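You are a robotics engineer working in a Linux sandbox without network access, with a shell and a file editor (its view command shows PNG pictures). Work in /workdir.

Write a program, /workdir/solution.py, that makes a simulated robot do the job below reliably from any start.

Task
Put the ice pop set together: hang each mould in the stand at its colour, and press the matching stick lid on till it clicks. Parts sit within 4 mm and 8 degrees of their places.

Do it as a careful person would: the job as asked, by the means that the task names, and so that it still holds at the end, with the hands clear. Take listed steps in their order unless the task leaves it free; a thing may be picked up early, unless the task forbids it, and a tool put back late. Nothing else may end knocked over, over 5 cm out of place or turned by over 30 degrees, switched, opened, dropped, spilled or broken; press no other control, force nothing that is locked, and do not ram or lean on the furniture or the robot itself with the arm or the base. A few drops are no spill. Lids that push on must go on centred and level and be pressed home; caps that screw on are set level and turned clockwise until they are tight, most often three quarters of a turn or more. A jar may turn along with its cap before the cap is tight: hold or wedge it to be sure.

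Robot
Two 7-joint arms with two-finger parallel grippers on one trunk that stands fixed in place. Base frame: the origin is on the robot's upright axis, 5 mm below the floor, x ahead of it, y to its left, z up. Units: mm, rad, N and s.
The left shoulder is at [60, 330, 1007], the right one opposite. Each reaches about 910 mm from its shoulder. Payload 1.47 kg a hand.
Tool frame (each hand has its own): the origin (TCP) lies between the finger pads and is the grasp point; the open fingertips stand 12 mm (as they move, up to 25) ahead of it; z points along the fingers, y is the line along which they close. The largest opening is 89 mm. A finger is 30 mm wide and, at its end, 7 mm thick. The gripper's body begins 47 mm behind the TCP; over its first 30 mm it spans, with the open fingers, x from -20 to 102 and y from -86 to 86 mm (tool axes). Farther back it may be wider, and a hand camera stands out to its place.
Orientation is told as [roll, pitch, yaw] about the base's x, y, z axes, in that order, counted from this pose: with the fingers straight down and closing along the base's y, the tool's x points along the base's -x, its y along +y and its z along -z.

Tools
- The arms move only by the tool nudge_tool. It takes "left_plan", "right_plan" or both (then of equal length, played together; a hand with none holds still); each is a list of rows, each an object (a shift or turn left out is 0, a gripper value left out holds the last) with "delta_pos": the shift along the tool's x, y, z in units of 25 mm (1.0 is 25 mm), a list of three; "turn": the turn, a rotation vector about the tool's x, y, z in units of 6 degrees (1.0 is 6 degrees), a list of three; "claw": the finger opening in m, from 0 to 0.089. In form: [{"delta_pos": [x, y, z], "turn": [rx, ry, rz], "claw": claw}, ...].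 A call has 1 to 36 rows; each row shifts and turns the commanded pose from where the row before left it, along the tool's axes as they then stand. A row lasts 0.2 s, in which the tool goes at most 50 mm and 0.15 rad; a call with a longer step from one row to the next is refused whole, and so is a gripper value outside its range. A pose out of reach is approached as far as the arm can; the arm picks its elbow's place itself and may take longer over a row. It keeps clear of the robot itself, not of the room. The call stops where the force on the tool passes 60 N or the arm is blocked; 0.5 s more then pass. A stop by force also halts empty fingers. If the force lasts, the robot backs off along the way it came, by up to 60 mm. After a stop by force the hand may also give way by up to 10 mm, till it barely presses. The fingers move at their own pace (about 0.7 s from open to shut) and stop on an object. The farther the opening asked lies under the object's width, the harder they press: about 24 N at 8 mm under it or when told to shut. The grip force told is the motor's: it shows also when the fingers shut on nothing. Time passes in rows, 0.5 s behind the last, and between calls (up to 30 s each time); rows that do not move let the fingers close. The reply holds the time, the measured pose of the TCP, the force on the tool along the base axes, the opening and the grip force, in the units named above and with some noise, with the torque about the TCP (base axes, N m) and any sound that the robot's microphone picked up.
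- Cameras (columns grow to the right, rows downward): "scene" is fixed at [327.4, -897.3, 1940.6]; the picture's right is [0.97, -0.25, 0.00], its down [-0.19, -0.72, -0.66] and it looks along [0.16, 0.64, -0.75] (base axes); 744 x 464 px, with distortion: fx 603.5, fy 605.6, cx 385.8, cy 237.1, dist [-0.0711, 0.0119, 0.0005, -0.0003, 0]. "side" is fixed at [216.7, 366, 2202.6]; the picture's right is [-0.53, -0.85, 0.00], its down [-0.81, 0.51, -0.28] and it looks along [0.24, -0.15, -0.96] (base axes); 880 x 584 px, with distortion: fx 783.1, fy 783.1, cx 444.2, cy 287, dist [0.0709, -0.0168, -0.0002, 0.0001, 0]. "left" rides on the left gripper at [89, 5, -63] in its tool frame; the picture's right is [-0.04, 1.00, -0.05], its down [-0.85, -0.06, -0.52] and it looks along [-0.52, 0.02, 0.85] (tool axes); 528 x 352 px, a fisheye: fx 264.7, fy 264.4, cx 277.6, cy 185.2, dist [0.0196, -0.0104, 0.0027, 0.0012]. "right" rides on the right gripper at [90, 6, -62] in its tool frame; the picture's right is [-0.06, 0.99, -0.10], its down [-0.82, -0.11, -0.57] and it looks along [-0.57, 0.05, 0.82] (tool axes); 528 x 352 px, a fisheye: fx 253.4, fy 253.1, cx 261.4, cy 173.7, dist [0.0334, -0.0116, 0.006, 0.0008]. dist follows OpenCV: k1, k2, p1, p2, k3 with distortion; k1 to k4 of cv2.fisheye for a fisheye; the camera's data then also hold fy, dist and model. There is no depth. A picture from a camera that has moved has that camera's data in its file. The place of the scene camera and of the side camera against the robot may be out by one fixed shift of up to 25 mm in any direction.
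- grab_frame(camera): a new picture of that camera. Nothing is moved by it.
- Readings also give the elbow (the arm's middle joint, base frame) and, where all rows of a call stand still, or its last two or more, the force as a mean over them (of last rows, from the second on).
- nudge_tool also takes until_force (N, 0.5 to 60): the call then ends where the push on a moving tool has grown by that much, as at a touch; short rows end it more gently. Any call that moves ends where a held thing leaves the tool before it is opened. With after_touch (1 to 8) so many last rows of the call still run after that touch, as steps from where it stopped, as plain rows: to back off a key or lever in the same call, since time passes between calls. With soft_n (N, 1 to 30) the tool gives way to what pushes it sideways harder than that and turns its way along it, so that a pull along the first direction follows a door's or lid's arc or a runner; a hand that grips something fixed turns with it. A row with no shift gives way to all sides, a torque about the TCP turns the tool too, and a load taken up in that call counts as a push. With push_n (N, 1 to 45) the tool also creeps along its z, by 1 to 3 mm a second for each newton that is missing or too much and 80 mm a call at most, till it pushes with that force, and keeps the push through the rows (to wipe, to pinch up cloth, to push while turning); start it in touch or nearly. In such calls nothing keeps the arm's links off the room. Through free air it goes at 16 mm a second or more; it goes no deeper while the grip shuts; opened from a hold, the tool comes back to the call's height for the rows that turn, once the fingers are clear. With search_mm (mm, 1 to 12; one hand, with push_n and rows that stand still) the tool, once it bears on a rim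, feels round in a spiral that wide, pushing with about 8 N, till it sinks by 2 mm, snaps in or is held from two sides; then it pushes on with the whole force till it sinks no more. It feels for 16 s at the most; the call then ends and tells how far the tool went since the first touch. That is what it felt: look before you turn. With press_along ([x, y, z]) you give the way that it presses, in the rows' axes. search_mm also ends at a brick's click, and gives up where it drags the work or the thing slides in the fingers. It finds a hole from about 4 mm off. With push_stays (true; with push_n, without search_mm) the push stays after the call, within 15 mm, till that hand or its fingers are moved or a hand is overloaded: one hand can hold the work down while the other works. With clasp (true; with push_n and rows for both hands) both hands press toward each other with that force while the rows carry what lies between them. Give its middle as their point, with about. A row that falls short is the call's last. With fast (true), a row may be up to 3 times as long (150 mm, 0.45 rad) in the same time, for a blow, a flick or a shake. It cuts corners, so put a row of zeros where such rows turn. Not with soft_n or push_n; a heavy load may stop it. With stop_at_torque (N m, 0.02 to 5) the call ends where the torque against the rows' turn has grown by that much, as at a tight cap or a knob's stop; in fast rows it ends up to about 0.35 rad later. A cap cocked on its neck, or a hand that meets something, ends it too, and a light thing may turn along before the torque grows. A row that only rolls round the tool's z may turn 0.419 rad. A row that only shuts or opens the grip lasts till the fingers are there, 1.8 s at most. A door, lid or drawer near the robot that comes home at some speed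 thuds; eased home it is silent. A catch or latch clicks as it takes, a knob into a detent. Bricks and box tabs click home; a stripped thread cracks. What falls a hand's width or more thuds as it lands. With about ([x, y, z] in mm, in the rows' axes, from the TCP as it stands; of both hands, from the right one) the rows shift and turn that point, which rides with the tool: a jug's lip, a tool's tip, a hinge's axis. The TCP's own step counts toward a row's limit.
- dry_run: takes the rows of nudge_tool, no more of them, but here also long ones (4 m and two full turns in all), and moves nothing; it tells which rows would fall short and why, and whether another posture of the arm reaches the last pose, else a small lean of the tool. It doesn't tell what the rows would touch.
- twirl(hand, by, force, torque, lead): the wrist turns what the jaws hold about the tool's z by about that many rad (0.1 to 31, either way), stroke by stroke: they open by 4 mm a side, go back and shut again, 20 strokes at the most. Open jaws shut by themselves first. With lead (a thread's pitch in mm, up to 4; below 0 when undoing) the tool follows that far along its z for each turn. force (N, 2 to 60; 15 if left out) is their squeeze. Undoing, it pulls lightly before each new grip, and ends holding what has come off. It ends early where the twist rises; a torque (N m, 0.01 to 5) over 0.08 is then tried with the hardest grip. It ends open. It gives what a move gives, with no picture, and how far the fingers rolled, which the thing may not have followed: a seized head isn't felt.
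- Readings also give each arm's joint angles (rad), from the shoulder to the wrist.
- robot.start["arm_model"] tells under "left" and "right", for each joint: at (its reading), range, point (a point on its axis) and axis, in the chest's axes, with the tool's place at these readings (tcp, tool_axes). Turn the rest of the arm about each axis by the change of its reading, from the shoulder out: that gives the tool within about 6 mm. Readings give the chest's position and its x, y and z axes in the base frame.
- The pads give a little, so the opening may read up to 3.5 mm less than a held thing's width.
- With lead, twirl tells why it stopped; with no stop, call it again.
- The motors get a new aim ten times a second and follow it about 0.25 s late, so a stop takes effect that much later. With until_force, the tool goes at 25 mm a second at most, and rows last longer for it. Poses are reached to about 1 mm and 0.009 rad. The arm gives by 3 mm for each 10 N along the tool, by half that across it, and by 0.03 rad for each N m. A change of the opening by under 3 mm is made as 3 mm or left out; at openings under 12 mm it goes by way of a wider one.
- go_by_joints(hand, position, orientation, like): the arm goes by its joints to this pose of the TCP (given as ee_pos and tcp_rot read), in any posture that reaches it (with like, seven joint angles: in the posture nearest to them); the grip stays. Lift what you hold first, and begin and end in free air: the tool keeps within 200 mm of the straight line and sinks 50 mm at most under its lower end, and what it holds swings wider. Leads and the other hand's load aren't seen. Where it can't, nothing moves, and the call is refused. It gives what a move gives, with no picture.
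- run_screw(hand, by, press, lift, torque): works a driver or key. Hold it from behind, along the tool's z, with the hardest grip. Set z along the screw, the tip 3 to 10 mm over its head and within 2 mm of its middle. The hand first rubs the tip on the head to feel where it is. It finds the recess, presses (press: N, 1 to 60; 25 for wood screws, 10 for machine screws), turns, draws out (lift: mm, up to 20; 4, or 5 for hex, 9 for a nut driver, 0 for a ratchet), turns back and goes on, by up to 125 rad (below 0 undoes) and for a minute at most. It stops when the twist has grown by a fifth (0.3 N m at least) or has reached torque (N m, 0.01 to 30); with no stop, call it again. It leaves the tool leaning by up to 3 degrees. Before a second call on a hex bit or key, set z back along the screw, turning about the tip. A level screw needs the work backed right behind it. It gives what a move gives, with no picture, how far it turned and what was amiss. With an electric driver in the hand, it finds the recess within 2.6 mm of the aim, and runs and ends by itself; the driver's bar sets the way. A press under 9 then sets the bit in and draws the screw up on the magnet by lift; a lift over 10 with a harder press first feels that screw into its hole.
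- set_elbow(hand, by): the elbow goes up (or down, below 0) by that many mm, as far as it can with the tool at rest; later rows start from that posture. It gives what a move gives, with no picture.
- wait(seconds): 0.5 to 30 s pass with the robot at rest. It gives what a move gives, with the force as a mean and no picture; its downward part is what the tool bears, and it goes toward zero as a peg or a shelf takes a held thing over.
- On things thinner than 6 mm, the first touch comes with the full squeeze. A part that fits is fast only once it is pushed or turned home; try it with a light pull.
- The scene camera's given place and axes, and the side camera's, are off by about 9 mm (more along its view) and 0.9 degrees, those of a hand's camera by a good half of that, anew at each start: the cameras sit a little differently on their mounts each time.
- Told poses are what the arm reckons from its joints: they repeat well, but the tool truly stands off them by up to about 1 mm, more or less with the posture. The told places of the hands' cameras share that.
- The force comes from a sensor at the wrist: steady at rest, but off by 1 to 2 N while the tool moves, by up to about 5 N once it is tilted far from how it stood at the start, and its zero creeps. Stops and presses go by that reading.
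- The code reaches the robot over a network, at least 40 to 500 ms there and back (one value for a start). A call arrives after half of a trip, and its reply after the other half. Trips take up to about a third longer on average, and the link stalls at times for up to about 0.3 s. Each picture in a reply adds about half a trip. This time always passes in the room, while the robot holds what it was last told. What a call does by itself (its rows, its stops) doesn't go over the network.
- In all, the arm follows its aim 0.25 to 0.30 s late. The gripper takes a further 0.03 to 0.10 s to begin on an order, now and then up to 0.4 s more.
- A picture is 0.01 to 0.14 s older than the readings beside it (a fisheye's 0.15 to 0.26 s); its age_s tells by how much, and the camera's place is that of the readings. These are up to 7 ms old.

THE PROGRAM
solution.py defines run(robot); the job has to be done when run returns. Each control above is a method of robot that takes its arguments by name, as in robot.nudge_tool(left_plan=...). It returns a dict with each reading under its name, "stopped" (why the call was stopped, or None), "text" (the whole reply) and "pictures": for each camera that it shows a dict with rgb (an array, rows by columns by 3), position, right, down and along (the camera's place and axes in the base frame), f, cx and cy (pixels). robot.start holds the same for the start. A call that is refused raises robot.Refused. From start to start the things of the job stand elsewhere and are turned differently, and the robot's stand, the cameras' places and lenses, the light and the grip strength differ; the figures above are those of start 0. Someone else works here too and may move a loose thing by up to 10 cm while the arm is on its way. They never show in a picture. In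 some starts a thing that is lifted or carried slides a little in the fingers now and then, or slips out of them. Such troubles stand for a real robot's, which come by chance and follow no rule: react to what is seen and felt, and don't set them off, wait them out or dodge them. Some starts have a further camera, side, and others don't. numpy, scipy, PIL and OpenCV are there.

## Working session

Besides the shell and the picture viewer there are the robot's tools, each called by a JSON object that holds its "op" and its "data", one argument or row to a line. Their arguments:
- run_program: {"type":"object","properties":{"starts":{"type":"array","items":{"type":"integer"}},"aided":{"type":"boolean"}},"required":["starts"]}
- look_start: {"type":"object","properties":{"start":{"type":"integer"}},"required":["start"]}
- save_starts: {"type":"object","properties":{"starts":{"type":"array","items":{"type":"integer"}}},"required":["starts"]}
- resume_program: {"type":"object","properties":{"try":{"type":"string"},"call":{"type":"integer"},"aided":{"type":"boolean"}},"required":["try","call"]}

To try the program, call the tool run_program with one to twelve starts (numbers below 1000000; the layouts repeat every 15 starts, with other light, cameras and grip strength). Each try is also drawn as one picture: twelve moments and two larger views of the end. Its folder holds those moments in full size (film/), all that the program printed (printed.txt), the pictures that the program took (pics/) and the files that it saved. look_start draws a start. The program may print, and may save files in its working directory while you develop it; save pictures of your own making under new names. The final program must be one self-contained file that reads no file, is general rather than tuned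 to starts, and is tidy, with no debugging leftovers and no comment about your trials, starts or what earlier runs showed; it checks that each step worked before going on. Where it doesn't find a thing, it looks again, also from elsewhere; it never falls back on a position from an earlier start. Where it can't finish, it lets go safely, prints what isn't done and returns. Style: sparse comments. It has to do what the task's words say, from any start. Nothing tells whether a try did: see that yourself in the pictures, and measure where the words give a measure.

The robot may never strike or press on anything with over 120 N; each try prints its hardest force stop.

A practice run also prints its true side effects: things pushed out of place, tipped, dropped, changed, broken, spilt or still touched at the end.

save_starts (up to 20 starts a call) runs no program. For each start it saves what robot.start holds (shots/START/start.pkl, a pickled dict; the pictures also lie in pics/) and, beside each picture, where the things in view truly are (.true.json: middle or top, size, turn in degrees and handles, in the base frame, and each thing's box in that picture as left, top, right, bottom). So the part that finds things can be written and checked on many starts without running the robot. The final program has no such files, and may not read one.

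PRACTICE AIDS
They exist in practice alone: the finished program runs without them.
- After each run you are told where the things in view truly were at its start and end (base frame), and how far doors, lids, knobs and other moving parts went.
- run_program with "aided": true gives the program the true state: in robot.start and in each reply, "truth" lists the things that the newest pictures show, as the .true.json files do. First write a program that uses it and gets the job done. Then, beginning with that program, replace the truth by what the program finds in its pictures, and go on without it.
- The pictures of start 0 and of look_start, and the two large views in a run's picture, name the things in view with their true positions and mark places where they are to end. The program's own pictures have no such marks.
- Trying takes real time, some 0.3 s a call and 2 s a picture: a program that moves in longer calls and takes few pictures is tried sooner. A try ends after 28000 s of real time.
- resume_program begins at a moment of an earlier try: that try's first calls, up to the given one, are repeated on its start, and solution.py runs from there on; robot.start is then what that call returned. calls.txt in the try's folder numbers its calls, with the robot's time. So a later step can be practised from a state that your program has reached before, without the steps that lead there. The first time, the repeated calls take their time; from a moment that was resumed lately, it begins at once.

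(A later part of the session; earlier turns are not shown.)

```bash
cd /workdir && wc -l src/*.py dev/*.py && cat src/10_geom.py src/20_kin.py
```

```text
   103 src/10_geom.py
    76 src/20_kin.py
   139 src/30_shapes.py
   129 src/40_vision.py
   306 src/45_sight.py
    59 src/50_room.py
   270 src/60_plan.py
   101 src/70_rig.py
   432 src/80_job.py
   114 dev/base.py
   102 dev/dims.py
    14 dev/kin0.py
    49 dev/lib.py
    11 dev/mont.py
    70 dev/rec.py
    35 dev/rect.py
    13 dev/show.py
    55 dev/survey_run.py
    12 dev/t.py
    14 dev/t_plan.py
    19 dev/t_room.py
    26 dev/t_vis.py
     6 dev/v.py
  2155 total
"""Puts the ice pop set together: moulds into the stand, then stick lids onto the moulds."""
import itertools
from contextlib import suppress

import cv2
import numpy as np
from scipy import ndimage
from scipy.spatial.distance import cdist
from scipy.spatial.transform import Rotation, Slerp

HANDS = ("left", "right")
OTHER = {"left": "right", "right": "left"}
SIDE = {"left": 1, "right": -1}
COLOURS = ("orange", "purple", "green", "pink")
EX, EY, UP = np.eye(3)
TOOL_DOWN = np.diag([-1.0, 1.0, -1.0])


class Trouble(Exception):
    """A step did not work out and has to be planned anew."""


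# ---------------------------------------------------------------- geometry

def norm(v):
    return np.sqrt(dot(v, v))


def dot(a, b):
    return np.einsum("...i,...i->...", a, b)


def unit(v):
    v = np.asarray(v, float)
    return v / np.maximum(norm(v), 1e-9)[..., None]


def rot(vector):
    return Rotation.from_rotvec(vector).as_matrix()


def rotvec(matrix):
    return Rotation.from_matrix(matrix).as_rotvec()


def frame(axes=np.eye(3), origin=(0, 0, 0)):
    axes, origin = np.asarray(axes, float), np.asarray(origin, float)
    pose = np.zeros(np.broadcast_shapes(axes.shape[:-2], origin.shape[:-1]) + (4, 4))
    pose[..., :3, :3], pose[..., :3, 3], pose[..., 3, 3] = axes, origin, 1
    return pose


def inverse(pose):
    return np.linalg.inv(pose)


def apply(pose, points):
    return points @ np.swapaxes(pose[..., :3, :3], -1, -2) + pose[..., None, :3, 3]


def shifted(pose, by):
    return frame(pose[..., :3, :3], pose[..., :3, 3] + by)


def backed(tool, by):
    return shifted(tool, -by * tool[..., :3, 2])


def gap(a, b):
    """Distance and angle between two poses."""
    return norm(a[:3, 3] - b[:3, 3]), norm(rotvec(a[:3, :3].T @ b[:3, :3]))


def swing(a, b):
    """The shortest rotation that takes direction a to direction b."""
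    axis = np.cross(a, b)
    return rot(unit(axis) * np.arctan2(norm(axis), dot(a, b))[..., None])


def upright(pose):
    return frame(swing(pose[:3, 2], UP) @ pose[:3, :3], pose[:3, 3])


def either_way(pose):
    """The two poses in which a part looks the same."""
    return pose, pose * [-1, -1, 1, 1]


def leaning(azimuth, lean):
    """Tool axes with the camera side toward azimuth and the fingers leaning that way."""
    out = np.array([np.cos(azimuth), np.sin(azimuth), 0])
    z, x = out * np.sin(lean) - UP * np.cos(lean), out * np.cos(lean) + UP * np.sin(lean)
    return np.stack([x, np.cross(z, x), z], 1)


def grid(*axes):
    return np.stack(np.meshgrid(*axes, indexing="ij"), -1).reshape(-1, len(axes)).astype(float)


def ramp(x, start, end):
    return np.clip((x - start) / (end - start), 0, 1)


# ---------------------------------------------------------------- kinematics

class Arm:
    """Forward and inverse kinematics of one arm, from the robot's own arm model."""

    def __init__(self, start, hand):
        model = start["arm_model"][hand]
        chest = np.array(start["chest position"], float)
        self.limits = np.array(model["range"])
        self.points, self.axes = np.array(model["point"]) + chest, unit(model["axis"])
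        self.tool = frame(np.array(model["tool_axes"]).T, model["tcp"] + chest)
        links = self.links(-np.array([model["at"]]))[:, 0]
        self.points = np.array([apply(link, p[None])[0] for link, p in zip(links, self.points)])
        self.axes = np.round([link[:3, :3] @ a for link, a in zip(links, self.axes)])
        self.tool = links[-1] @ self.tool
        self.tool[:3, :3] = np.round(self.tool[:3, :3])
        self.shoulder = self.points[0]

    def links(self, joints):
        pose, out = frame(), []
        for point, axis, angle in zip(self.points, self.axes, joints.T):
            turn = rot(angle[:, None] * axis)
            pose = pose @ frame(turn, point - turn @ point)
            out.append(pose)
        return np.array(out)

    def forward(self, joints):
        """Tool poses, and spheres (centres, radii) that cover the arm behind the hand."""
        links = self.links(joints)
        elbow, wrist = (apply(links[i], self.points[i][None]) for i in (3, 5))
        bend = apply(links[3], np.array([[self.points[5][0], *self.points[3][1:]]]) + 70 * UP)
        centres = [self.shoulder + (elbow - self.shoulder) * t for t in (0.4, 0.7, 1)]
        centres += [bend + (wrist - bend) * t for t in np.linspace(0, 1, 6)]
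        radii = np.array([75, 75, 80, 60, 55, 60, 75, 80, 80.0])
        return links[-1] @ self.tool, np.concatenate(centres, 1), radii

    def solve(self, poses):
        """Joint angles with the elbow up, and a cost of each posture (inf: out of reach)."""
        upper, fore = self.points[3] - self.shoulder, self.points[5] - self.points[3]
        offset, _, length = abs(self.tool[:3, 3] - self.points[5])
        a, b = norm(upper), norm(fore)
        x, y, z, tcp = (poses[:, None, :3, i] for i in range(4))
        flange = tcp - length * z - self.shoulder
        ahead = unit(flange - z * dot(flange, z)[..., None])
        spin = np.tile(np.radians([0, 4, -4, 10, -10, 18, -18, 28, -28, 42, -42, 60, -60, 85, -85]), 2)
        branch = np.repeat([1, -1], len(spin) // 2)
        u = ahead * np.cos(spin)[:, None] + np.cross(z, ahead) * np.sin(spin)[:, None]
        reach = norm(flange - offset * u)
        line = (flange - offset * u) / reach[..., None]
        d = np.clip(reach, 150, a + b - 1)
        at_shoulder = np.arccos((a * a + d * d - b * b) / (2 * a * d)) + np.arctan2(upper[0], upper[2])
        at_wrist = np.arccos((b * b + d * d - a * a) / (2 * b * d)) - np.arctan2(fore[0], fore[2])
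        along, across = dot(line, z), dot(line, u)
        ratio = np.cos(at_wrist) / np.hypot(along, across)
        q6 = np.arctan2(across, along) + branch * np.arccos(np.clip(ratio, -1, 1))
        forearm = np.cos(q6)[..., None] * z + np.sin(q6)[..., None] * u
        hinge, pitch = unit(np.cross(line, forearm)), np.cross(u, z)
        q5 = np.arctan2(dot(np.cross(hinge, pitch), forearm), dot(hinge, pitch))
        q7 = np.arctan2(-dot(u, y), dot(u, x))
        swivel = np.arccos(np.clip(dot(hinge, unit(np.cross(UP, line))), -1, 1))
        cost = (0.6 * swivel ** 2 + 0.1 * q5 ** 2 + 0.02 * q7 ** 2 + ramp(abs(q7), 2.1, 2.7)
                + 1.5 * ramp(reach, a + b - 55, a + b - 5) ** 2 + 0.5 * ramp(q6, 0.3, -0.5))
        cost[(ratio > 1) | (reach > a + b - 5) | (reach < 270) | (swivel > 1.0) | (abs(q5) > 1.9)
             | (abs(q7) > 2.7) | (q6 < -0.7) | (q6 > 2.6)] = np.inf
        best = np.arange(len(poses)), cost.argmin(1)
        line, hinge, lift = line[best], hinge[best], at_shoulder[best][:, None]
        humerus = line * np.cos(lift) - np.cross(hinge, line) * np.sin(lift)
        level = unit(np.cross(UP, humerus))
        sign = np.where(dot(level, hinge) < 0, -1, 1)
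        level *= sign[:, None]
        q1, q2 = np.arctan2(-level[:, 0], level[:, 1]), sign * np.arccos(np.clip(humerus[:, 2], -1, 1))
        q3 = np.arctan2(dot(np.cross(level, hinge), humerus), dot(level, hinge))
        joints = np.stack([q1, q2, q3, (at_shoulder + at_wrist)[best], q5[best], q6[best], q7[best]], 1)
        return joints * self.axes.sum(1), cost[best]
```

```bash
cd /workdir && cat src/30_shapes.py src/40_vision.py
```

```text
# ---------------------------------------------------------------- shapes
# Sizes are nominal; the size of the set at hand is measured as one common factor.

RIM, COLLAR, COLLAR_TOP = 86.25, 68.3, 71.3
STICK, PLUG, TRAY, HANDLE, IN_REST = 59.0, 7.1, 7.6, 47.2, 73.0
PLATE = np.array([123.5, 46.35, 76.2])
SLOTS = 56.55 * np.array([-1.5, -0.5, 0.5, 1.5])
HOLE, LABEL, LABEL_Y = (14.1, 26.15), (20.35, 5.15), -39.3


def oval(half, z, corners=7):
    """Outline of an oval with straight sides along y, anticlockwise."""
    t = np.linspace(0, np.pi, 2 * corners - 1)
    end = np.c_[half[0] * np.cos(t), half[1] - half[0] + half[0] * np.sin(t)]
    return np.c_[np.r_[end, -end], np.full(2 * len(t), z)]


def rectangle(half, z):
    return np.array([[1, -1, 1], [1, 1, 1], [-1, 1, 1], [-1, -1, 1]]) * [half[0], half[1], z]


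class Solid:
    """A box, or an oval that tapers, between two heights."""

    def __init__(self, low, high, half, top=None, at=(0, 0)):
        self.low, self.high, self.round, self.at = low, high, top is not None, np.array([*at, 0.0])
        self.half, self.top = np.array(half, float), np.array(top if self.round else half, float)
        outline = oval if self.round else rectangle
        self.corners = np.r_[outline(self.half, low), outline(self.top, high)] + self.at
        self.wire = np.r_[self.corners, self.skin(40)]

    def distance(self, points):
        z = points[..., 2]
        half = self.half + (self.top - self.half) * ramp(z, self.low, self.high)[..., None]
        radius = half[..., 0] * self.round
        q = abs(points[..., :2] - self.at[:2]) - half + radius[..., None]
        side = norm(np.maximum(q, 0)) + np.minimum(np.maximum(q[..., 0], q[..., 1]), 0) - radius
        end = np.maximum(self.low - z, z - self.high)
        return np.hypot(np.maximum(side, 0), np.maximum(end, 0)) + np.minimum(np.maximum(side, end), 0)

    def hides(self, points, eye):
        x, y = self.top + 0.5 - np.array([0, 0.15 * self.top[0] * self.round])
        bounds = np.array([[-x, -y, self.low], [x, y, self.high]]) + self.at
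        crossings = (bounds[:, None] - eye) / (points - eye + 1e-9)
        enters, leaves = crossings.min(0).max(1), crossings.max(0).min(1)
        return (enters < leaves) & (enters < 0.998) & (leaves > 0)

    def skin(self, spacing):
        low, high = np.split(self.corners, 2)
        rings = np.linspace(low, high, 2 + int((self.high - self.low) / spacing))
        return np.concatenate([along_outline(ring, spacing)[0] for ring in rings])


def along_outline(corners, spacing, measure=None):
    """Evenly spaced points and their tangents on a closed polygon, and where on its sides they lie."""
    measure = corners if measure is None else measure
    lengths = norm(np.roll(measure, -1, 0) - measure) + 1e-9
    ends = np.cumsum(lengths)
    count = max(4, int(ends[-1] / spacing))
    at = (np.arange(count) + 0.5) * ends[-1] / count
    side = np.searchsorted(ends, at)
    t = (1 - (ends[side] - at) / lengths[side])[:, None]
    step = np.roll(corners, -1, 0)[side] - corners[side]
    return corners[side] + step * t, unit(step), measure[side] * (1 - t) + np.roll(measure, -1, 0)[side] * t


class Shape:
    def __init__(self, spacing, *solids):
        self.solids = solids
        self.skin = np.concatenate([solid.skin(spacing) for solid in solids])
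        self.middle = np.array([0, 0, (self.skin[:, 2].min() + self.skin[:, 2].max()) / 2])
        self.radius = norm(self.skin - self.middle).max()
        self.marks = self.skin[:1]
        while len(self.marks) < 64:
            self.marks = np.r_[self.marks, [self.skin[cdist(self.skin, self.marks).min(1).argmax()]]]
        self.heart = self.marks.mean(0) * UP

    def distance(self, points):
        return np.min([solid.distance(points) for solid in self.solids], 0)


SHAPES = {
    "mould": Shape(11, Solid(0.7, RIM, (10.85, 23.1), (13.8, 26.1)),
                   Solid(COLLAR, COLLAR_TOP, (17.45, 29.75), (17.45, 29.75))),
    "lid": Shape(8, Solid(-STICK, -PLUG, (1.6, 6.5), (1.6, 6.5)), Solid(-PLUG, 0, (8.9, 20.8), (12.4, 25)),
                 Solid(0, TRAY, (16.2, 28.2), (18.2, 30.5)), Solid(2, HANDLE, (3.8, 11.5), (3.8, 11.5))),
    "stand": Shape(15, Solid(72, PLATE[2], PLATE[:2]), Solid(0, 4, PLATE[:2]),
                   Solid(52, 72, (PLATE[0], 2), at=(0, 2 - PLATE[1])),
                   *(Solid(4, 72, (2, PLATE[1]), at=(s * (PLATE[0] - 2), 0)) for s in (1, -1))),
    "rest": Shape(15, Solid(0, 8, (118.2, 46.4)), Solid(57.5, 65.7, (118.2, 31)),
                  *(Solid(8, 57.5, (5, 31), at=(s * 113.2, 0)) for s in (1, -1))),
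}


def tip_ahead(opening):
    """How far the fingertips stand ahead of the TCP."""
    return np.sqrt(55 ** 2 - (opening / 2 - 9) ** 2) - 30


def hand_spheres(opening):
    """Spheres (x, y, z, radius) that fill the hand, in tool axes."""
    y, tip = opening / 2, tip_ahead(opening)
    link = np.arcsin((y - 9) / 55) + 0.42
    knee = np.array([0, 35 + 50 * np.sin(link), 50 * np.cos(link) - 91, 8])
    outer = np.array([0, y + 26, tip - 61, 9])
    finger = np.r_[grid([-11.5, -4, 4, 11.5], [y + 3.5], tip - np.array([3.5, 10, 17, 25, 33]), [3.5]),
                   grid([-14, 14], [y + 1, y + 6], [tip - 1], [1]),
                   grid([-4, 4], [y + 7], tip - np.array([15, 25, 35]), [6.5]),
                   grid([-7, 7], [y + 11], [tip - 46], [9]),
                   [[0, y + 18, tip - 53, 9], outer, knee]]
    body = np.r_[grid([0], [-30, 0, 30], [-68], [22]), grid([-14, 14], [-44, -15, 15, 44], [-55], [8]),
                 grid([0], [-22, 22], [-95], [30]), grid([0], [-12, 12], [-130], [36]),
                 grid([0], [0], [-165, -205, -245], [44]), grid([-46], [-8, 8], [-90, -110], [14]),
                 [[0, -42, -165, 14], [92, 5, -82, 23], [70, 3, -102, 9], [50, 2, -116, 9]]]
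    return np.r_[finger, finger * [1, -1, 1, 1], body]


class Thing:
    """A part of the set, the stand or the rest, with its pose as last seen.

    base: its height above the table where it is known to stand level.
    share: how much of its outline in sight lay on edges; match: the same, but low where little was in sight."""

    def __init__(self, kind, colour, pose=None):
        self.kind, self.colour, self.pose = kind, colour, pose
        self.shape = SHAPES[kind]
        self.base = 0 if kind in ("stand", "rest") else None
        self.match = self.share = 0.0
        self.order = COLOURS

    def at(self, pose):
        twin = Thing(self.kind, self.colour, pose)
        twin.order = self.order
        return twin

    def __str__(self):
        return self.kind if self.kind in ("stand", "rest") else f"{self.colour} {self.kind}"


# ---------------------------------------------------------------- pictures

# hue from, hue to (degrees), least saturation
HUES = {"orange": (3, 39, 0.53), "purple": (248, 298, 0.2), "green": (88, 142, 0.22),
        "pink": (-45, 1, 0.24), "wood": (8, 42, 0.2)}


class View:
    """One picture of a hand camera, split up by colour."""

    def __init__(self, picture, hand, tool, opening, offsets):
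        self.hand, self.tool, self.offsets = hand, tool, offsets
        axes = Rotation.from_matrix(np.stack([picture[k] for k in ("right", "down", "along")], 1))
        self.told = frame(axes.as_matrix(), picture["position"])
        self.focal, self.centre = np.array([picture["f"], picture["fy"]]), np.array([picture["cx"], picture["cy"]])
        self.lens = np.r_[picture["dist"][3::-1], 1]
        raw = cv2.GaussianBlur(picture["rgb"].astype(np.float32), (0, 0), 0.6)
        self.open = self.unblocked(raw, opening)
        sample = raw[::3, ::3][self.open[::3, ::3]] + 1
        for spread in (1, 0.1):
            shares = sample / sample.mean(1, keepdims=True)
            cast = np.median(shares, 0)
            sample = sample[abs(shares - cast).max(1) <= max(spread, abs(shares - cast).max(1).min())]
        self.rgb = (raw / np.median(sample / sample.mean(1, keepdims=True), 0)).astype(np.float32)
        hue = (cv2.cvtColor(self.rgb / 255, cv2.COLOR_RGB2HSV)[..., 0] + 60) % 360 - 60
        self.grey = self.rgb.mean(2)
        self.saturation = np.ptp(self.rgb, axis=2) / (self.rgb.max(2) + 12)
        self.masks = {name: (hue > a) & (hue < b) & (self.saturation > s) for name, (a, b, s) in HUES.items()}
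        red, green, blue = cv2.split(self.rgb)
        shiny = ndimage.binary_opening((hue > 10) & (red > 1.42 * green + 5), np.ones((3, 3)))
        self.masks["orange"] |= (hue > 3) & (hue < 39) & ((red > 2.6 * blue + 4) | shiny)
        self.masks["wood"] = ndimage.binary_opening(self.masks["wood"] & ~self.masks["orange"], np.ones((3, 3)))
        self.masks["label"] = np.any([self.masks[c] for c in COLOURS], 0)
        self.masks["coloured"] = self.masks["label"] | self.masks["wood"]
        self.masks["white"] = (self.saturation < 0.15) & (self.grey > 1.4 * np.percentile(sample.mean(1), 35))
        self.fields = {}

    @property
    def pose(self):
        return self.told @ self.offsets[self.hand]

    @property
    def eye(self):
        return self.pose[:3, 3]

    def unblocked(self, raw, opening):
        """Where neither the hand nor the edge of the lens is in the way."""
        rows, columns = np.indices(raw.shape[:2])
        corner = np.hypot(columns - raw.shape[1] / 2, rows - raw.shape[0] / 2) > 0.45 * raw.shape[1]
        blocked = (corner & (raw.max(2) < 6)).astype(np.uint8)
        y, tip = opening / 2, tip_ahead(opening)
        finger = [grid([-15, 15], [y, y + 7], [tip, tip - 44]), grid([-10, 10], [y + 7, y + 13], [tip - 8, tip - 50]),
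                  np.r_[grid([-16, 16], [y + 3, y + 18], [tip - 39]), grid([-16, 16], [12, 30], [-76])],
                  np.r_[grid([-8, 8], [y + 18], [tip - 40]), grid([-8, 8], [35, y + 46], [tip - 66, tip - 80])]]
        for box in finger + [box * [1, -1, 1] for box in finger] + [grid([-22, 22], range(-52, 53, 13), [-46, -70])]:
            pixels = self.project(apply(self.tool, box)).astype(np.int32)
            cv2.fillConvexPoly(blocked, cv2.convexHull(pixels), 1)
        blocked = cv2.dilate(blocked, np.ones((5, 5), np.uint8)) > 0
        if np.allclose(self.offsets[self.hand], np.eye(4)):
            blocked = ndimage.maximum_filter(blocked, 25)
        blocked[[0, -1]] = blocked[:, [0, -1]] = True
        return ~blocked

    def local(self, points):
        pose = self.pose
        return (points - pose[:3, 3]) @ pose[:3, :3]

    def project(self, points):
        local = self.local(points)
        off = np.hypot(local[..., 0], local[..., 1]) + 1e-9
        angle = np.minimum(np.arctan2(off, local[..., 2]), 1.7)
        return local[..., :2] * (angle * np.polyval(self.lens, angle * angle) / off)[..., None] * self.focal + self.centre

    def rays(self, pixels):
        flat = (pixels - self.centre) / self.focal
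        angle = bent = norm(flat) + 1e-9
        for _ in range(5):
            angle = bent / np.polyval(self.lens, angle * angle)
        return np.concatenate([flat * (np.sin(angle) / bent)[..., None], np.cos(angle)[..., None]], -1)

    def index(self, pixels):
        """Pixels as an index into the picture; those outside it land on its blocked border."""
        whole = np.rint(pixels).astype(int)
        return np.clip(whole[..., 1], 0, self.open.shape[0] - 1), np.clip(whole[..., 0], 0, self.open.shape[1] - 1)

    def shows(self, points):
        return self.open[self.index(self.project(points))]

    def nearness(self, colour):
        """Distance in pixels to the nearest pixel of a colour."""
        if colour not in self.fields:
            self.fields[colour] = cv2.distanceTransform((~self.masks[colour]).astype(np.uint8), cv2.DIST_L2, 3)
        return self.fields[colour]

    def edges(self, points, tangents, colour, span):
        """Looks across an outline for where a colour ends.

        Gives the planes through the edges found (camera axes), their distance from the
        outline in pixels (inf: none found) and whether each point is in sight."""
        pixels = self.project(points)
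        along = unit(self.project(points + 0.05 * tangents) - pixels)
        out = along[:, ::-1] * [-1, 1]
        steps = np.arange(-span - 3, span + 3.1, 0.5)
        lines = (pixels[:, None] + out[:, None] * steps[:, None]).astype(np.float32)
        profile = cv2.remap(self.rgb, lines[..., 0], lines[..., 1], cv2.INTER_LINEAR)
        index, rows = self.index(lines), np.arange(len(points))[:, None]
        level = np.log(profile.mean(2) + 10) if colour == "white" else self.masks[colour][index].astype(float)
        drop = ndimage.correlate1d(level, np.r_[1, 2, 2, 2, 0, -2, -2, -2, -1] / 7, axis=1)
        at = (drop * (1 - 0.5 * abs(steps) / span))[:, 6:-6].argmax(1)[:, None] + 6
        found = drop[rows, at][:, 0] > (0.06 if colour == "white" else 0.55)
        for _ in range(2):
            window = profile[rows, at + np.arange(-4, 5)]
            inner, outer = window[:, :2].mean(1), window[:, -2:].mean(1)
            back = unit(outer + 10)
            axis = np.ones_like(inner) if colour == "white" else inner - back * dot(inner, back)[:, None]
            signal = dot(window - outer[:, None], axis[:, None])
            peak = signal[:, :4].argmax(1)[:, None]
            full = np.maximum(signal[:, :2].mean(1, keepdims=True), 0.9 * signal[rows, peak])
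            share = np.where(np.arange(9) <= peak, 1, np.clip(signal / np.maximum(full, 1e-3), 0, 1))
            offset = steps[at[:, 0]] + (share.sum(1) - 4.5) / 2
            at = np.clip(np.rint((offset - steps[0]) * 2).astype(int), 4, len(steps) - 5)[:, None]
        free = self.open[index]
        found &= free[rows, at + [-3, 3]].all(1)
        edge = pixels + out * offset[:, None]
        planes = unit(np.cross(self.rays(edge), self.rays(edge + along)))
        middle = len(steps) // 2
        return planes, np.where(found, abs(offset), np.inf), free[:, middle - 3] & free[:, middle + 3]
```

```bash
cd /workdir && cat src/45_sight.py src/50_room.py
```

```text
# ---------------------------------------------------------------- finding things

class Sight:
    """Fits the shapes to pictures, and learns the cameras' offsets, the set's size and the table's height."""

    def __init__(self):
        self.offsets = {hand: frame() for hand in HANDS}
        self.scale, self.table = 1.0, None
        self.stand, self.rest = Thing("stand", "white"), Thing("rest", "wood")
        self.moulds, self.lids = ({c: Thing(kind, c) for c in COLOURS} for kind in ("mould", "lid"))
        self.things = [self.stand, self.rest, *self.moulds.values(), *self.lids.values()]
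        self.random = np.random.default_rng(0)

    def place(self, thing, points):
        return apply(thing.pose, np.asarray(points, float) * self.scale)

    def middle(self, thing):
        return self.place(thing, thing.shape.middle[None])[0]

    def distance(self, thing, points):
        return thing.shape.distance((points - thing.pose[:3, 3]) @ thing.pose[:3, :3] / self.scale) * self.scale

    def others(self, thing=None):
        return [other for other in self.things if other.pose is not None and str(other) != str(thing)]

    def behind(self, points, thing, eye):
        local = apply(inverse(thing.pose), np.r_[points, [eye]]) / self.scale
        return np.any([solid.hides(local[:-1], local[-1]) for solid in thing.shape.solids], 0)

    def hidden(self, points, thing, eye):
        hidden, line = np.zeros(len(points), bool), unit(points - eye)
        for other in self.others(thing):
            if (norm(np.cross(line, self.middle(other) - eye)) < other.shape.radius * self.scale).any():
                hidden |= self.behind(points, other, eye)
        return hidden

    def covered(self, things, view):
        mask = np.zeros(view.open.shape, np.uint8)
        for thing in things:
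            for solid in thing.shape.solids:
                points = self.place(thing, solid.wire)
                if view.local(points)[:, 2].min() > 0:
                    cv2.fillConvexPoly(mask, cv2.convexHull(np.rint(view.project(points)).astype(np.int32)), 1)
        return mask > 0

    def silhouette(self, thing, view):
        toward = unit(self.middle(thing) - view.eye)
        axes = swing(view.pose[:3, 2], toward) @ view.pose[:3, :3]
        hulls = []
        for solid in thing.shape.solids:
            corners = self.place(thing, solid.corners)
            local = (corners - view.eye) @ axes
            flat = local[:, :2] / np.maximum(local[:, 2:], 5) * view.focal[0]
            order = cv2.convexHull(flat.astype(np.float32), clockwise=True, returnPoints=False)[:, 0]
            hulls.append((corners[order], flat[order]))
        pieces = [along_outline(corners, 2.0, flat) for corners, flat in hulls]
        owner = np.concatenate([np.full(len(piece[0]), i) for i, piece in enumerate(pieces)])
        points, tangents, spots = (np.concatenate(column) for column in zip(*pieces))
        keep = np.ones(len(points), bool)
        for i, (_, flat) in enumerate(hulls):
            out = unit(np.roll(flat, -1, 0) - flat)[:, ::-1] * [-1, 1]
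            keep &= (owner == i) | ((spots @ out.T - dot(flat, out)).max(1) > 0.3)
        return [(points[keep], tangents[keep], thing.colour)]

    def stand_outlines(self, stand, view):
        eye = apply(inverse(stand.pose), view.eye[None])[0] / self.scale

        def facing(points, tangents):
            return dot(np.cross(tangents, UP), unit(eye - points))

        points, tangents, _ = along_outline(rectangle(PLATE, PLATE[2]), 4)
        lines = [(points, tangents, facing(points, tangents) < 0, "white")]
        for x, colour in zip(SLOTS, stand.order):
            points, tangents, _ = along_outline(oval(HOLE, PLATE[2])[::-1] + x * EX, 3)
            lines.append((points, tangents, facing(points, tangents) < 0.1, "white"))
            points, tangents, _ = along_outline(rectangle(LABEL, PLATE[2]) + [x, LABEL_Y, 0], 2)
            lines.append((points, tangents, points[:, 1] > LABEL_Y - 3, colour))
        return [(self.place(stand, p[keep]), t[keep] @ stand.pose[:3, :3].T, colour) for p, t, keep, colour in lines]

    def measure(self, thing, view, span):
        """Outline points, the edges found for them and how far off these lie, for the points in sight."""
        outlines = (self.stand_outlines if thing.kind == "stand" else self.silhouette)(thing, view)
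        found = [(p, *view.edges(p, t, colour, span)) for p, t, colour in outlines if len(p)]
        if not found:
            return np.zeros((0, 3)), np.zeros((0, 3)), np.zeros(0)
        points, planes, off, seen = (np.concatenate(column) for column in zip(*found))
        seen &= ~self.hidden(points, thing, view.eye)
        return points[seen], planes[seen], off[seen]

    def evidence(self, thing, view, span):
        """Normal equations for shift, turn, scale, camera shift and camera turn from one picture."""
        distance = norm(self.middle(thing) - view.eye)
        span = np.clip(np.rint(span * view.focal[0] / distance), 2, 22)
        points, planes, off = self.measure(thing, view, span)
        near = (2.5 if self.table is None else 1.0) + 0.35 * view.focal[0] / distance
        tally = np.array([(off < near).sum(), len(off)]) * np.sqrt(distance)
        points, planes, off = (column[np.isfinite(off)] for column in (points, planes, off))
        local, arm, pull = view.local(points), points - thing.pose[:3, 3], planes @ view.pose[:3, :3].T
        rows = np.c_[pull, np.cross(arm, pull), dot(arm, pull), -planes, np.cross(planes, local), dot(planes, local)]
        rows *= (view.focal[0] / norm(local) / (1 + (off / (0.5 * span)) ** 2))[:, None]
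        normal = rows.T @ rows
        # each picture's own pose is a little uncertain
        slack = np.eye(3) / (0.2 + 0.0015 * distance) ** 2
        return normal - normal[:, :3] @ np.linalg.solve(normal[:3, :3] + slack, normal[:3]), tally

    def adjust(self, things, views, spans=(9, 5, 3, 2), calibrate=False, slack=None):
        """Moves things till their outlines lie on the edges in the pictures.

        slack: pose axes and the shifts and turns along them that are likely."""
        anchors = [thing.pose for thing in things]
        shared = 6 * len(things)
        for span in spans:
            system = np.zeros((shared + 15, shared + 15))

            def prior(columns, error, sigma, mix=None):
                rows = np.zeros((len(error), len(system)))
                rows[:, columns], rows[:, -1] = np.eye(len(error)) if mix is None else mix, error
                rows /= np.reshape(sigma, (-1, 1))
                system[:] += rows.T @ rows

            for i, (thing, anchor) in enumerate(zip(things, anchors)):
                own, tally = 6 * i + np.arange(6), np.zeros(2)
                for view in self.showing(thing, views):
                    normal, count = self.evidence(thing, view, span)
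                    columns = np.r_[own, shared, shared + 2 + 6 * HANDS.index(view.hand) + np.arange(6), -1]
                    system[np.ix_(columns, columns)] += normal
                    tally += count
                thing.match, thing.share = tally[0] / (tally[1] + 300), (tally[0] + 60) / (tally[1] + 100)
                prior(own, np.zeros(6), [span] * 3 + [span / 40] * 3)
                if slack is not None:
                    moved = np.r_[thing.pose[:3, 3] - anchor[:3, 3], rotvec(thing.pose[:3, :3] @ anchor[:3, :3].T)]
                    mix = np.kron(np.eye(2), slack[0][:3, :3].T)
                    prior(own, mix @ moved, slack[1], mix)
                if thing.base is not None:
                    prior(own[3:5], np.cross(UP, thing.pose[:3, 2])[:2], 0.003)
                    if self.table is not None:
                        above = thing.pose[2, 3] - self.table - thing.base * self.scale
                        prior([own[2], shared + 1], [above], 0.7, [[1, -1]])
            prior([shared, shared + 1], [0, 0], [0.02, 5])
            for i, hand in enumerate(HANDS):
                offset = self.offsets[hand]
                prior(shared + 2 + 6 * i + np.arange(6), np.r_[offset[:3, 3], rotvec(offset[:3, :3])], [4] * 3 + [0.008] * 3)
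            size = len(system) - 1 if calibrate else shared
            step = -np.linalg.solve(system[:size, :size], system[:size, -1])
            for thing, (shift, turn) in zip(things, step[:shared].reshape(-1, 2, 3)):
                thing.pose = frame(rot(turn) @ thing.pose[:3, :3], thing.pose[:3, 3] + shift)
            if calibrate:
                self.scale, self.table = self.scale * (1 + step[shared]), self.table + step[shared + 1]
                for hand, (shift, turn) in zip(HANDS, step[shared + 2:].reshape(-1, 2, 3)):
                    self.offsets[hand] = self.offsets[hand] @ frame(rot(turn), shift)

    def showing(self, thing, views):
        skin = self.place(thing, thing.shape.skin[::7])
        return [v for v in views if norm(v.eye - skin.mean(0)) < 750 and v.shows(skin).mean() > 0.15]

    def spots(self, colour, views, low, high, most=7):
        """Places in a box where the pictures agree on a colour."""
        axes = [np.arange(a, b + 1, 8) for a, b in zip(low, high)]
        points, shape = grid(*axes).astype(np.float32), [len(a) for a in axes]
        hits, seen = np.zeros(len(points)), np.zeros(len(points))
        for view in views:
            key = (tuple(low), tuple(high))
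            if view.fields.get("box", (None,))[0] != key:
                flat = np.ravel_multi_index(view.index(view.project(points)), view.open.shape)
                view.fields["box"] = key, flat.astype(np.int32)
            index = view.fields["box"][1]
            seen += view.open.ravel()[index]
            hits += ((view.nearness(colour) < 2.5) & view.open).ravel()[index]
        votes = ndimage.gaussian_filter((ramp(hits / (seen + 0.5), 0.35, 0.8) * (hits > 1)).reshape(shape), 1.6)
        peaks = np.flatnonzero((votes == ndimage.maximum_filter(votes, 7)) & (votes > 0.02))
        return points[peaks[np.argsort(-votes.ravel()[peaks])][:most]].astype(float)

    def misfit(self, poses, marks, views, blobs=None):
        """How far, in mm, marked points of each pose lie from their colours, and blobs of colour from them."""
        total, weight = np.full(len(poses), 3.0), 0.5
        for view in views:
            size = norm(poses[:, :3, 3] - view.eye)[:, None] / view.focal[0]
            for points, colour in marks:
                pixels = view.project(apply(poses, points * self.scale))
                index = view.index(pixels)
                far = view.nearness(colour)[index] * size
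                if blobs:
                    far = np.where(blobs[view][1][index], np.minimum(far, 2), far)
                total += (12 * far / (far + 8) * view.open[index]).mean(1)
                weight = weight + view.open[index].mean(1)
            if blobs and len(blobs[view][0]):
                far = cdist(blobs[view][0], pixels.reshape(-1, 2)).reshape(-1, *pixels.shape[:2]).min(2).T
                far = np.maximum(far * size - 4, 0)
                total += (12 * far / (far + 8)).mean(1)
                weight = weight + 1
        return total / weight

    def blob(self, part, view, spot):
        """Some pixels of the patch of colour that a spot lies in, and where other things may hide it."""
        rows, columns = np.nonzero(view.masks[part.colour] & view.open)
        pixels = np.c_[columns, rows]
        rays = view.rays(pixels) @ view.pose[:3, :3].T
        away = norm(np.cross(rays, spot - view.eye))
        patches = ndimage.label(view.masks[part.colour])[0][rows, columns]
        keep = np.isin(patches, patches[away < 12]) & (away < 75)
        for mate in self.others(part):
            if mate.colour == part.colour:
                keep &= ~self.behind(view.eye + 2000 * rays, mate, view.eye)
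        return pixels[keep][::1 + keep.sum() // 40], self.covered(self.others(part), view)

    def climb(self, poses, marks, views, pivot, level, keep=12, blobs=None):
        """Improves the likeliest poses by trial and gives those that differ, best first."""
        cost, pivot = self.misfit(poses, marks, views, blobs)[:, None], frame(origin=pivot * self.scale)
        for size in (8, 7, 5, 4, 3, 2.5, 2, 1.5):
            poses = poses[np.argsort(cost.min(1))[:int(np.ceil(keep * size / 5))]]
            trial = self.random.normal(size=(len(poses), 24, 2, 3)) * size * self.random.random((len(poses), 24, 2, 1))
            trial[:, 0] = 0
            turn = trial[:, :, 1] * (UP / 90 if level else 1 / 35)
            turn = rot(turn.reshape(-1, 3)).reshape(len(poses), -1, 3, 3)
            centred = (poses @ pivot)[:, None]
            tried = frame(turn @ centred[..., :3, :3], centred[..., :3, 3] + trial[:, :, 0]) @ inverse(pivot)
            cost = self.misfit(tried.reshape(-1, 4, 4), marks, views, blobs).reshape(len(poses), -1)
            poses = tried[np.arange(len(poses)), cost.argmin(1)]
        distinct = []
        for i in np.argsort(cost.min(1)):
            if cost[i].min() < 4 and all(np.any(gap(poses[i], p) > np.array([15, 0.4])) for p in distinct):
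                distinct.append(poses[i])
        return distinct

    def stand_guesses(self, views, box):
        top = PLATE[2]
        plate = np.r_[grid([-113, -57, 0, 57, 113], [-30, 0, 38], [top]), grid(SLOTS, [38], [top])]
        labels = [grid([x - 12, x, x + 12], [LABEL_Y], [top]) for x in SLOTS]
        turns = frame(rot(np.radians(np.arange(0, 360, 10))[:, None] * UP))
        spots = {colour: self.spots(colour, views, *box) for colour in COLOURS}
        marks = [(plate, "white"), (np.concatenate(labels), "label")]
        for spot in np.concatenate([spots[colour] for colour in COLOURS[1:3]]):
            seeds = np.concatenate([shifted(turns, spot) @ frame(origin=-label[1] * self.scale) for label in labels])
            for pose, slots in itertools.product(self.climb(seeds, marks, views, top * UP, True, keep=6)[:2], (0, 1, -1)):
                stand = self.stand.at(pose @ frame(origin=slots * np.diff(SLOTS)[0] * self.scale * EX))
                cost = [{c: self.misfit(stand.pose[None], [(label, c)], views)[0] for c in COLOURS} for label in labels]
                stand.order = min(itertools.permutations(COLOURS), key=lambda o: sum(k[c] for k, c in zip(cost, o)))
                if sorted(k[c] for k, c in zip(cost, stand.order))[2] < 6:
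                    yield stand, views

    def rest_guesses(self, views, box):
        skin = self.rest.shape.skin
        marks = [(skin[::9], "coloured"), (skin[4::19], "wood")]
        turns = frame(rot(np.radians(np.arange(0, 180, 10))[:, None] * UP))
        for spot in self.spots("wood", views, *box):
            seeds = shifted(turns, [*spot[:2], self.table])[:, None] @ frame(origin=grid(range(-100, 101, 20), [-20, 0, 20], [0]))
            for pose in self.climb(seeds.reshape(-1, 4, 4), marks, views, 0 * UP, True, keep=5)[:2]:
                yield self.rest.at(pose), views

    def part_guesses(self, part, views, box):
        shape = part.shape
        yaws = rot(np.radians(np.arange(0, 360, 15))[:, None] * UP)
        turns = [yaws[:12], yaws[:12] @ TOOL_DOWN]
        for tilt, roll in itertools.product((30, 55, 78, 106, 135), (0, 45, 90, 135)):
            turns.append(yaws[::1 if roll == 0 else 2] @ rot(np.radians(tilt) * EY) @ rot(np.radians(roll) * UP))
        turns = frame(np.concatenate(turns)) @ frame(origin=-(shape.heart + 7 * UP) * self.scale)
        flip = frame(TOOL_DOWN, 2 * shape.heart * self.scale)
        marks = [(shape.marks, part.colour)]
        mates = [other for other in self.others(part) if other.colour == part.colour]
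        for spot in self.spots(part.colour, views, *box):
            near = [v for v in views if v.shows(spot[None])[0]]
            near = sorted(near, key=lambda v: norm(v.eye - spot) + 20 * v.nearness(part.colour)[v.index(v.project(spot))])[:6]
            if len(near) < 2 or any(self.distance(mate, spot) < 0 for mate in mates):
                continue
            blobs = {view: self.blob(part, view, spot) for view in near}
            poses = self.climb(shifted(turns, spot), marks, near, shape.heart, False, 12, blobs)[:3]
            for pose in poses[:1]:
                poses += [pose @ flip, pose @ frame(rot(0.6 * UP)), pose @ frame(rot(-0.6 * UP))]
            for pose in poses + self.climb(shifted(turns[:12], spot), marks, near, shape.heart, True, 3, blobs)[:1]:
                yield part.at(pose), near

    def credit(self, thing):
        """How well a fit matches, less what speaks against its pose."""
        if thing.pose is None or thing.kind in ("stand", "rest"):
            return thing.match
        sunk = self.table - self.place(thing, thing.shape.skin)[:, 2].min()
        return thing.match - 0.4 * ramp(sunk, 4, 15) - 0.25 * (thing.kind == "lid" and thing.pose[2, 2] < -0.85)

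    def find(self, thing, views, box):
        """The best fit of a thing anywhere in a box, in whatever way it stands or lies."""
        if thing.kind in ("mould", "lid"):
            guesses = self.part_guesses(thing, views, box)
        else:
            guesses = (self.stand_guesses if thing is self.stand else self.rest_guesses)(views, box)
        best = thing.at(None)
        for guess, near in guesses:
            self.adjust([guess], near, (9, 6, 5) if self.table is None else (9, 5, 3, 2))
            best = max(best, guess, key=self.credit)
        if best.pose is not None:
            self.adjust([best], sorted(self.showing(best, views), key=lambda v: -self.agreement(best, v))[:6], (4, 3, 2))
        return best

    def accept(self, thing, fit, views):
        """Takes over a fit, and levels a part that stands on the table or in the rest."""
        thing.pose, thing.order, thing.base, thing.match = fit.pose, fit.order, fit.base, fit.match
        if thing.base is None and thing.pose[2, 2] > 0.985:
            base = IN_REST if thing.kind == "lid" else 0
            if abs(thing.pose[2, 3] - self.table - base * self.scale) < 5.5:
                thing.base = base
                self.adjust([thing], views, (3, 2))

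    def agreement(self, thing, view):
        hits, points = self.evidence(thing, view, 3)[1]
        return hits / (points + 300)


# ---------------------------------------------------------------- what else stands on the table

class Clutter:
    """Space above the table that no picture shows to be empty."""

    CELL = 10

    def __init__(self, sight, views):
        self.corner = np.array([330, -850, sight.table + 15])
        xs, ys, zs = (c + self.CELL * np.arange(n) for c, n in zip(self.corner, (85, 171, 36)))
        floor, cells = grid(xs, ys, [sight.table]), grid(xs, ys, zs)
        bare, looked = np.zeros((2, len(floor)))
        empty, filled = np.zeros((2, len(cells)))
        for view in views:
            known = ndimage.maximum_filter(sight.covered(sight.others(), view), 9)
            plain = self.plain(view, sight, known)
            index = view.index(view.project(floor))
            bare += ((plain | known) & view.open)[index]
            looked += view.open[index]
            index, near = view.index(view.project(cells)), norm(cells - view.eye) < 800
            empty += (plain & view.open & ~known)[index] * near
            filled += (~plain & view.open & ~known)[index] * near
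        top = ndimage.binary_opening(((bare > 0.75 * looked) & (bare > 2)).reshape(len(xs), -1), iterations=3)
        table = np.zeros(top.shape, np.uint8)
        cv2.fillConvexPoly(table, cv2.convexHull(np.argwhere(top)[:, ::-1].astype(np.int32)), 1)
        for thing in sight.others():
            for x, y, _ in np.rint((sight.place(thing, thing.shape.skin) - self.corner) / self.CELL):
                cv2.circle(table, (int(y), int(x)), 4 if thing is sight.stand else 2, 0, -1)
        solid = ((filled > 2) & (empty < 0.34 * filled - 0.4)).reshape(*top.shape, -1) & (table > 0)[..., None]
        solid = ndimage.binary_opening(solid, np.ones((2, 2, 2)))
        solid &= ndimage.maximum_filter(solid[:, :, :8].any(2), 5)[..., None]
        pieces = ndimage.label(ndimage.maximum_filter(solid, (1, 1, 3)))[0]
        solid = np.isin(pieces, pieces[:, :, :8]) & (pieces > 0)
        solid = np.cumsum(solid[:, :, ::-1], 2)[:, :, ::-1] > 0
        solid[0, 0, 0] = True
        self.field = self.CELL * (ndimage.distance_transform_edt(~solid) - ndimage.distance_transform_edt(solid))

    @staticmethod
    def plain(view, sight, known):
        """Pixels that look like the bare table."""
        light = np.log(view.grey + 10)
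        calm = ndimage.maximum_filter(light, 5) - ndimage.minimum_filter(light, 5) < 0.3
        grey = (view.saturation < 0.17) & calm & view.open & ~known
        beside = grey & ndimage.maximum_filter(known, 41)
        usual = np.median(light[beside]) if beside.sum() > 500 else np.percentile(light[view.open], 35)
        for reach in (0.25, 0.25, 0.2, 0.2):
            weight = (grey & (abs(light - usual) < reach)).astype(np.float32)
            usual = (cv2.blur(light * weight, (101, 101)) + 0.01 * usual) / (cv2.blur(weight, (101, 101)) + 0.01)
        odd = (view.saturation > 0.2) | (light > usual + 0.25) | (light < usual - 0.6)
        odd = ndimage.binary_opening(odd, np.ones((2, 2))) | ndimage.binary_opening(~calm & ~known, np.ones((6, 6)))
        odd = cv2.morphologyEx(odd.astype(np.uint8), cv2.MORPH_CLOSE, np.ones((13, 13), np.uint8))
        return ndimage.maximum_filter(odd, 3) == 0

    def distance(self, points):
        at = (points - self.corner) / self.CELL
        inside = np.clip(at, 0, np.array(self.field.shape) - 1)
        return ndimage.map_coordinates(self.field, np.moveaxis(inside, -1, 0), order=1) + self.CELL * norm(at - inside)
```

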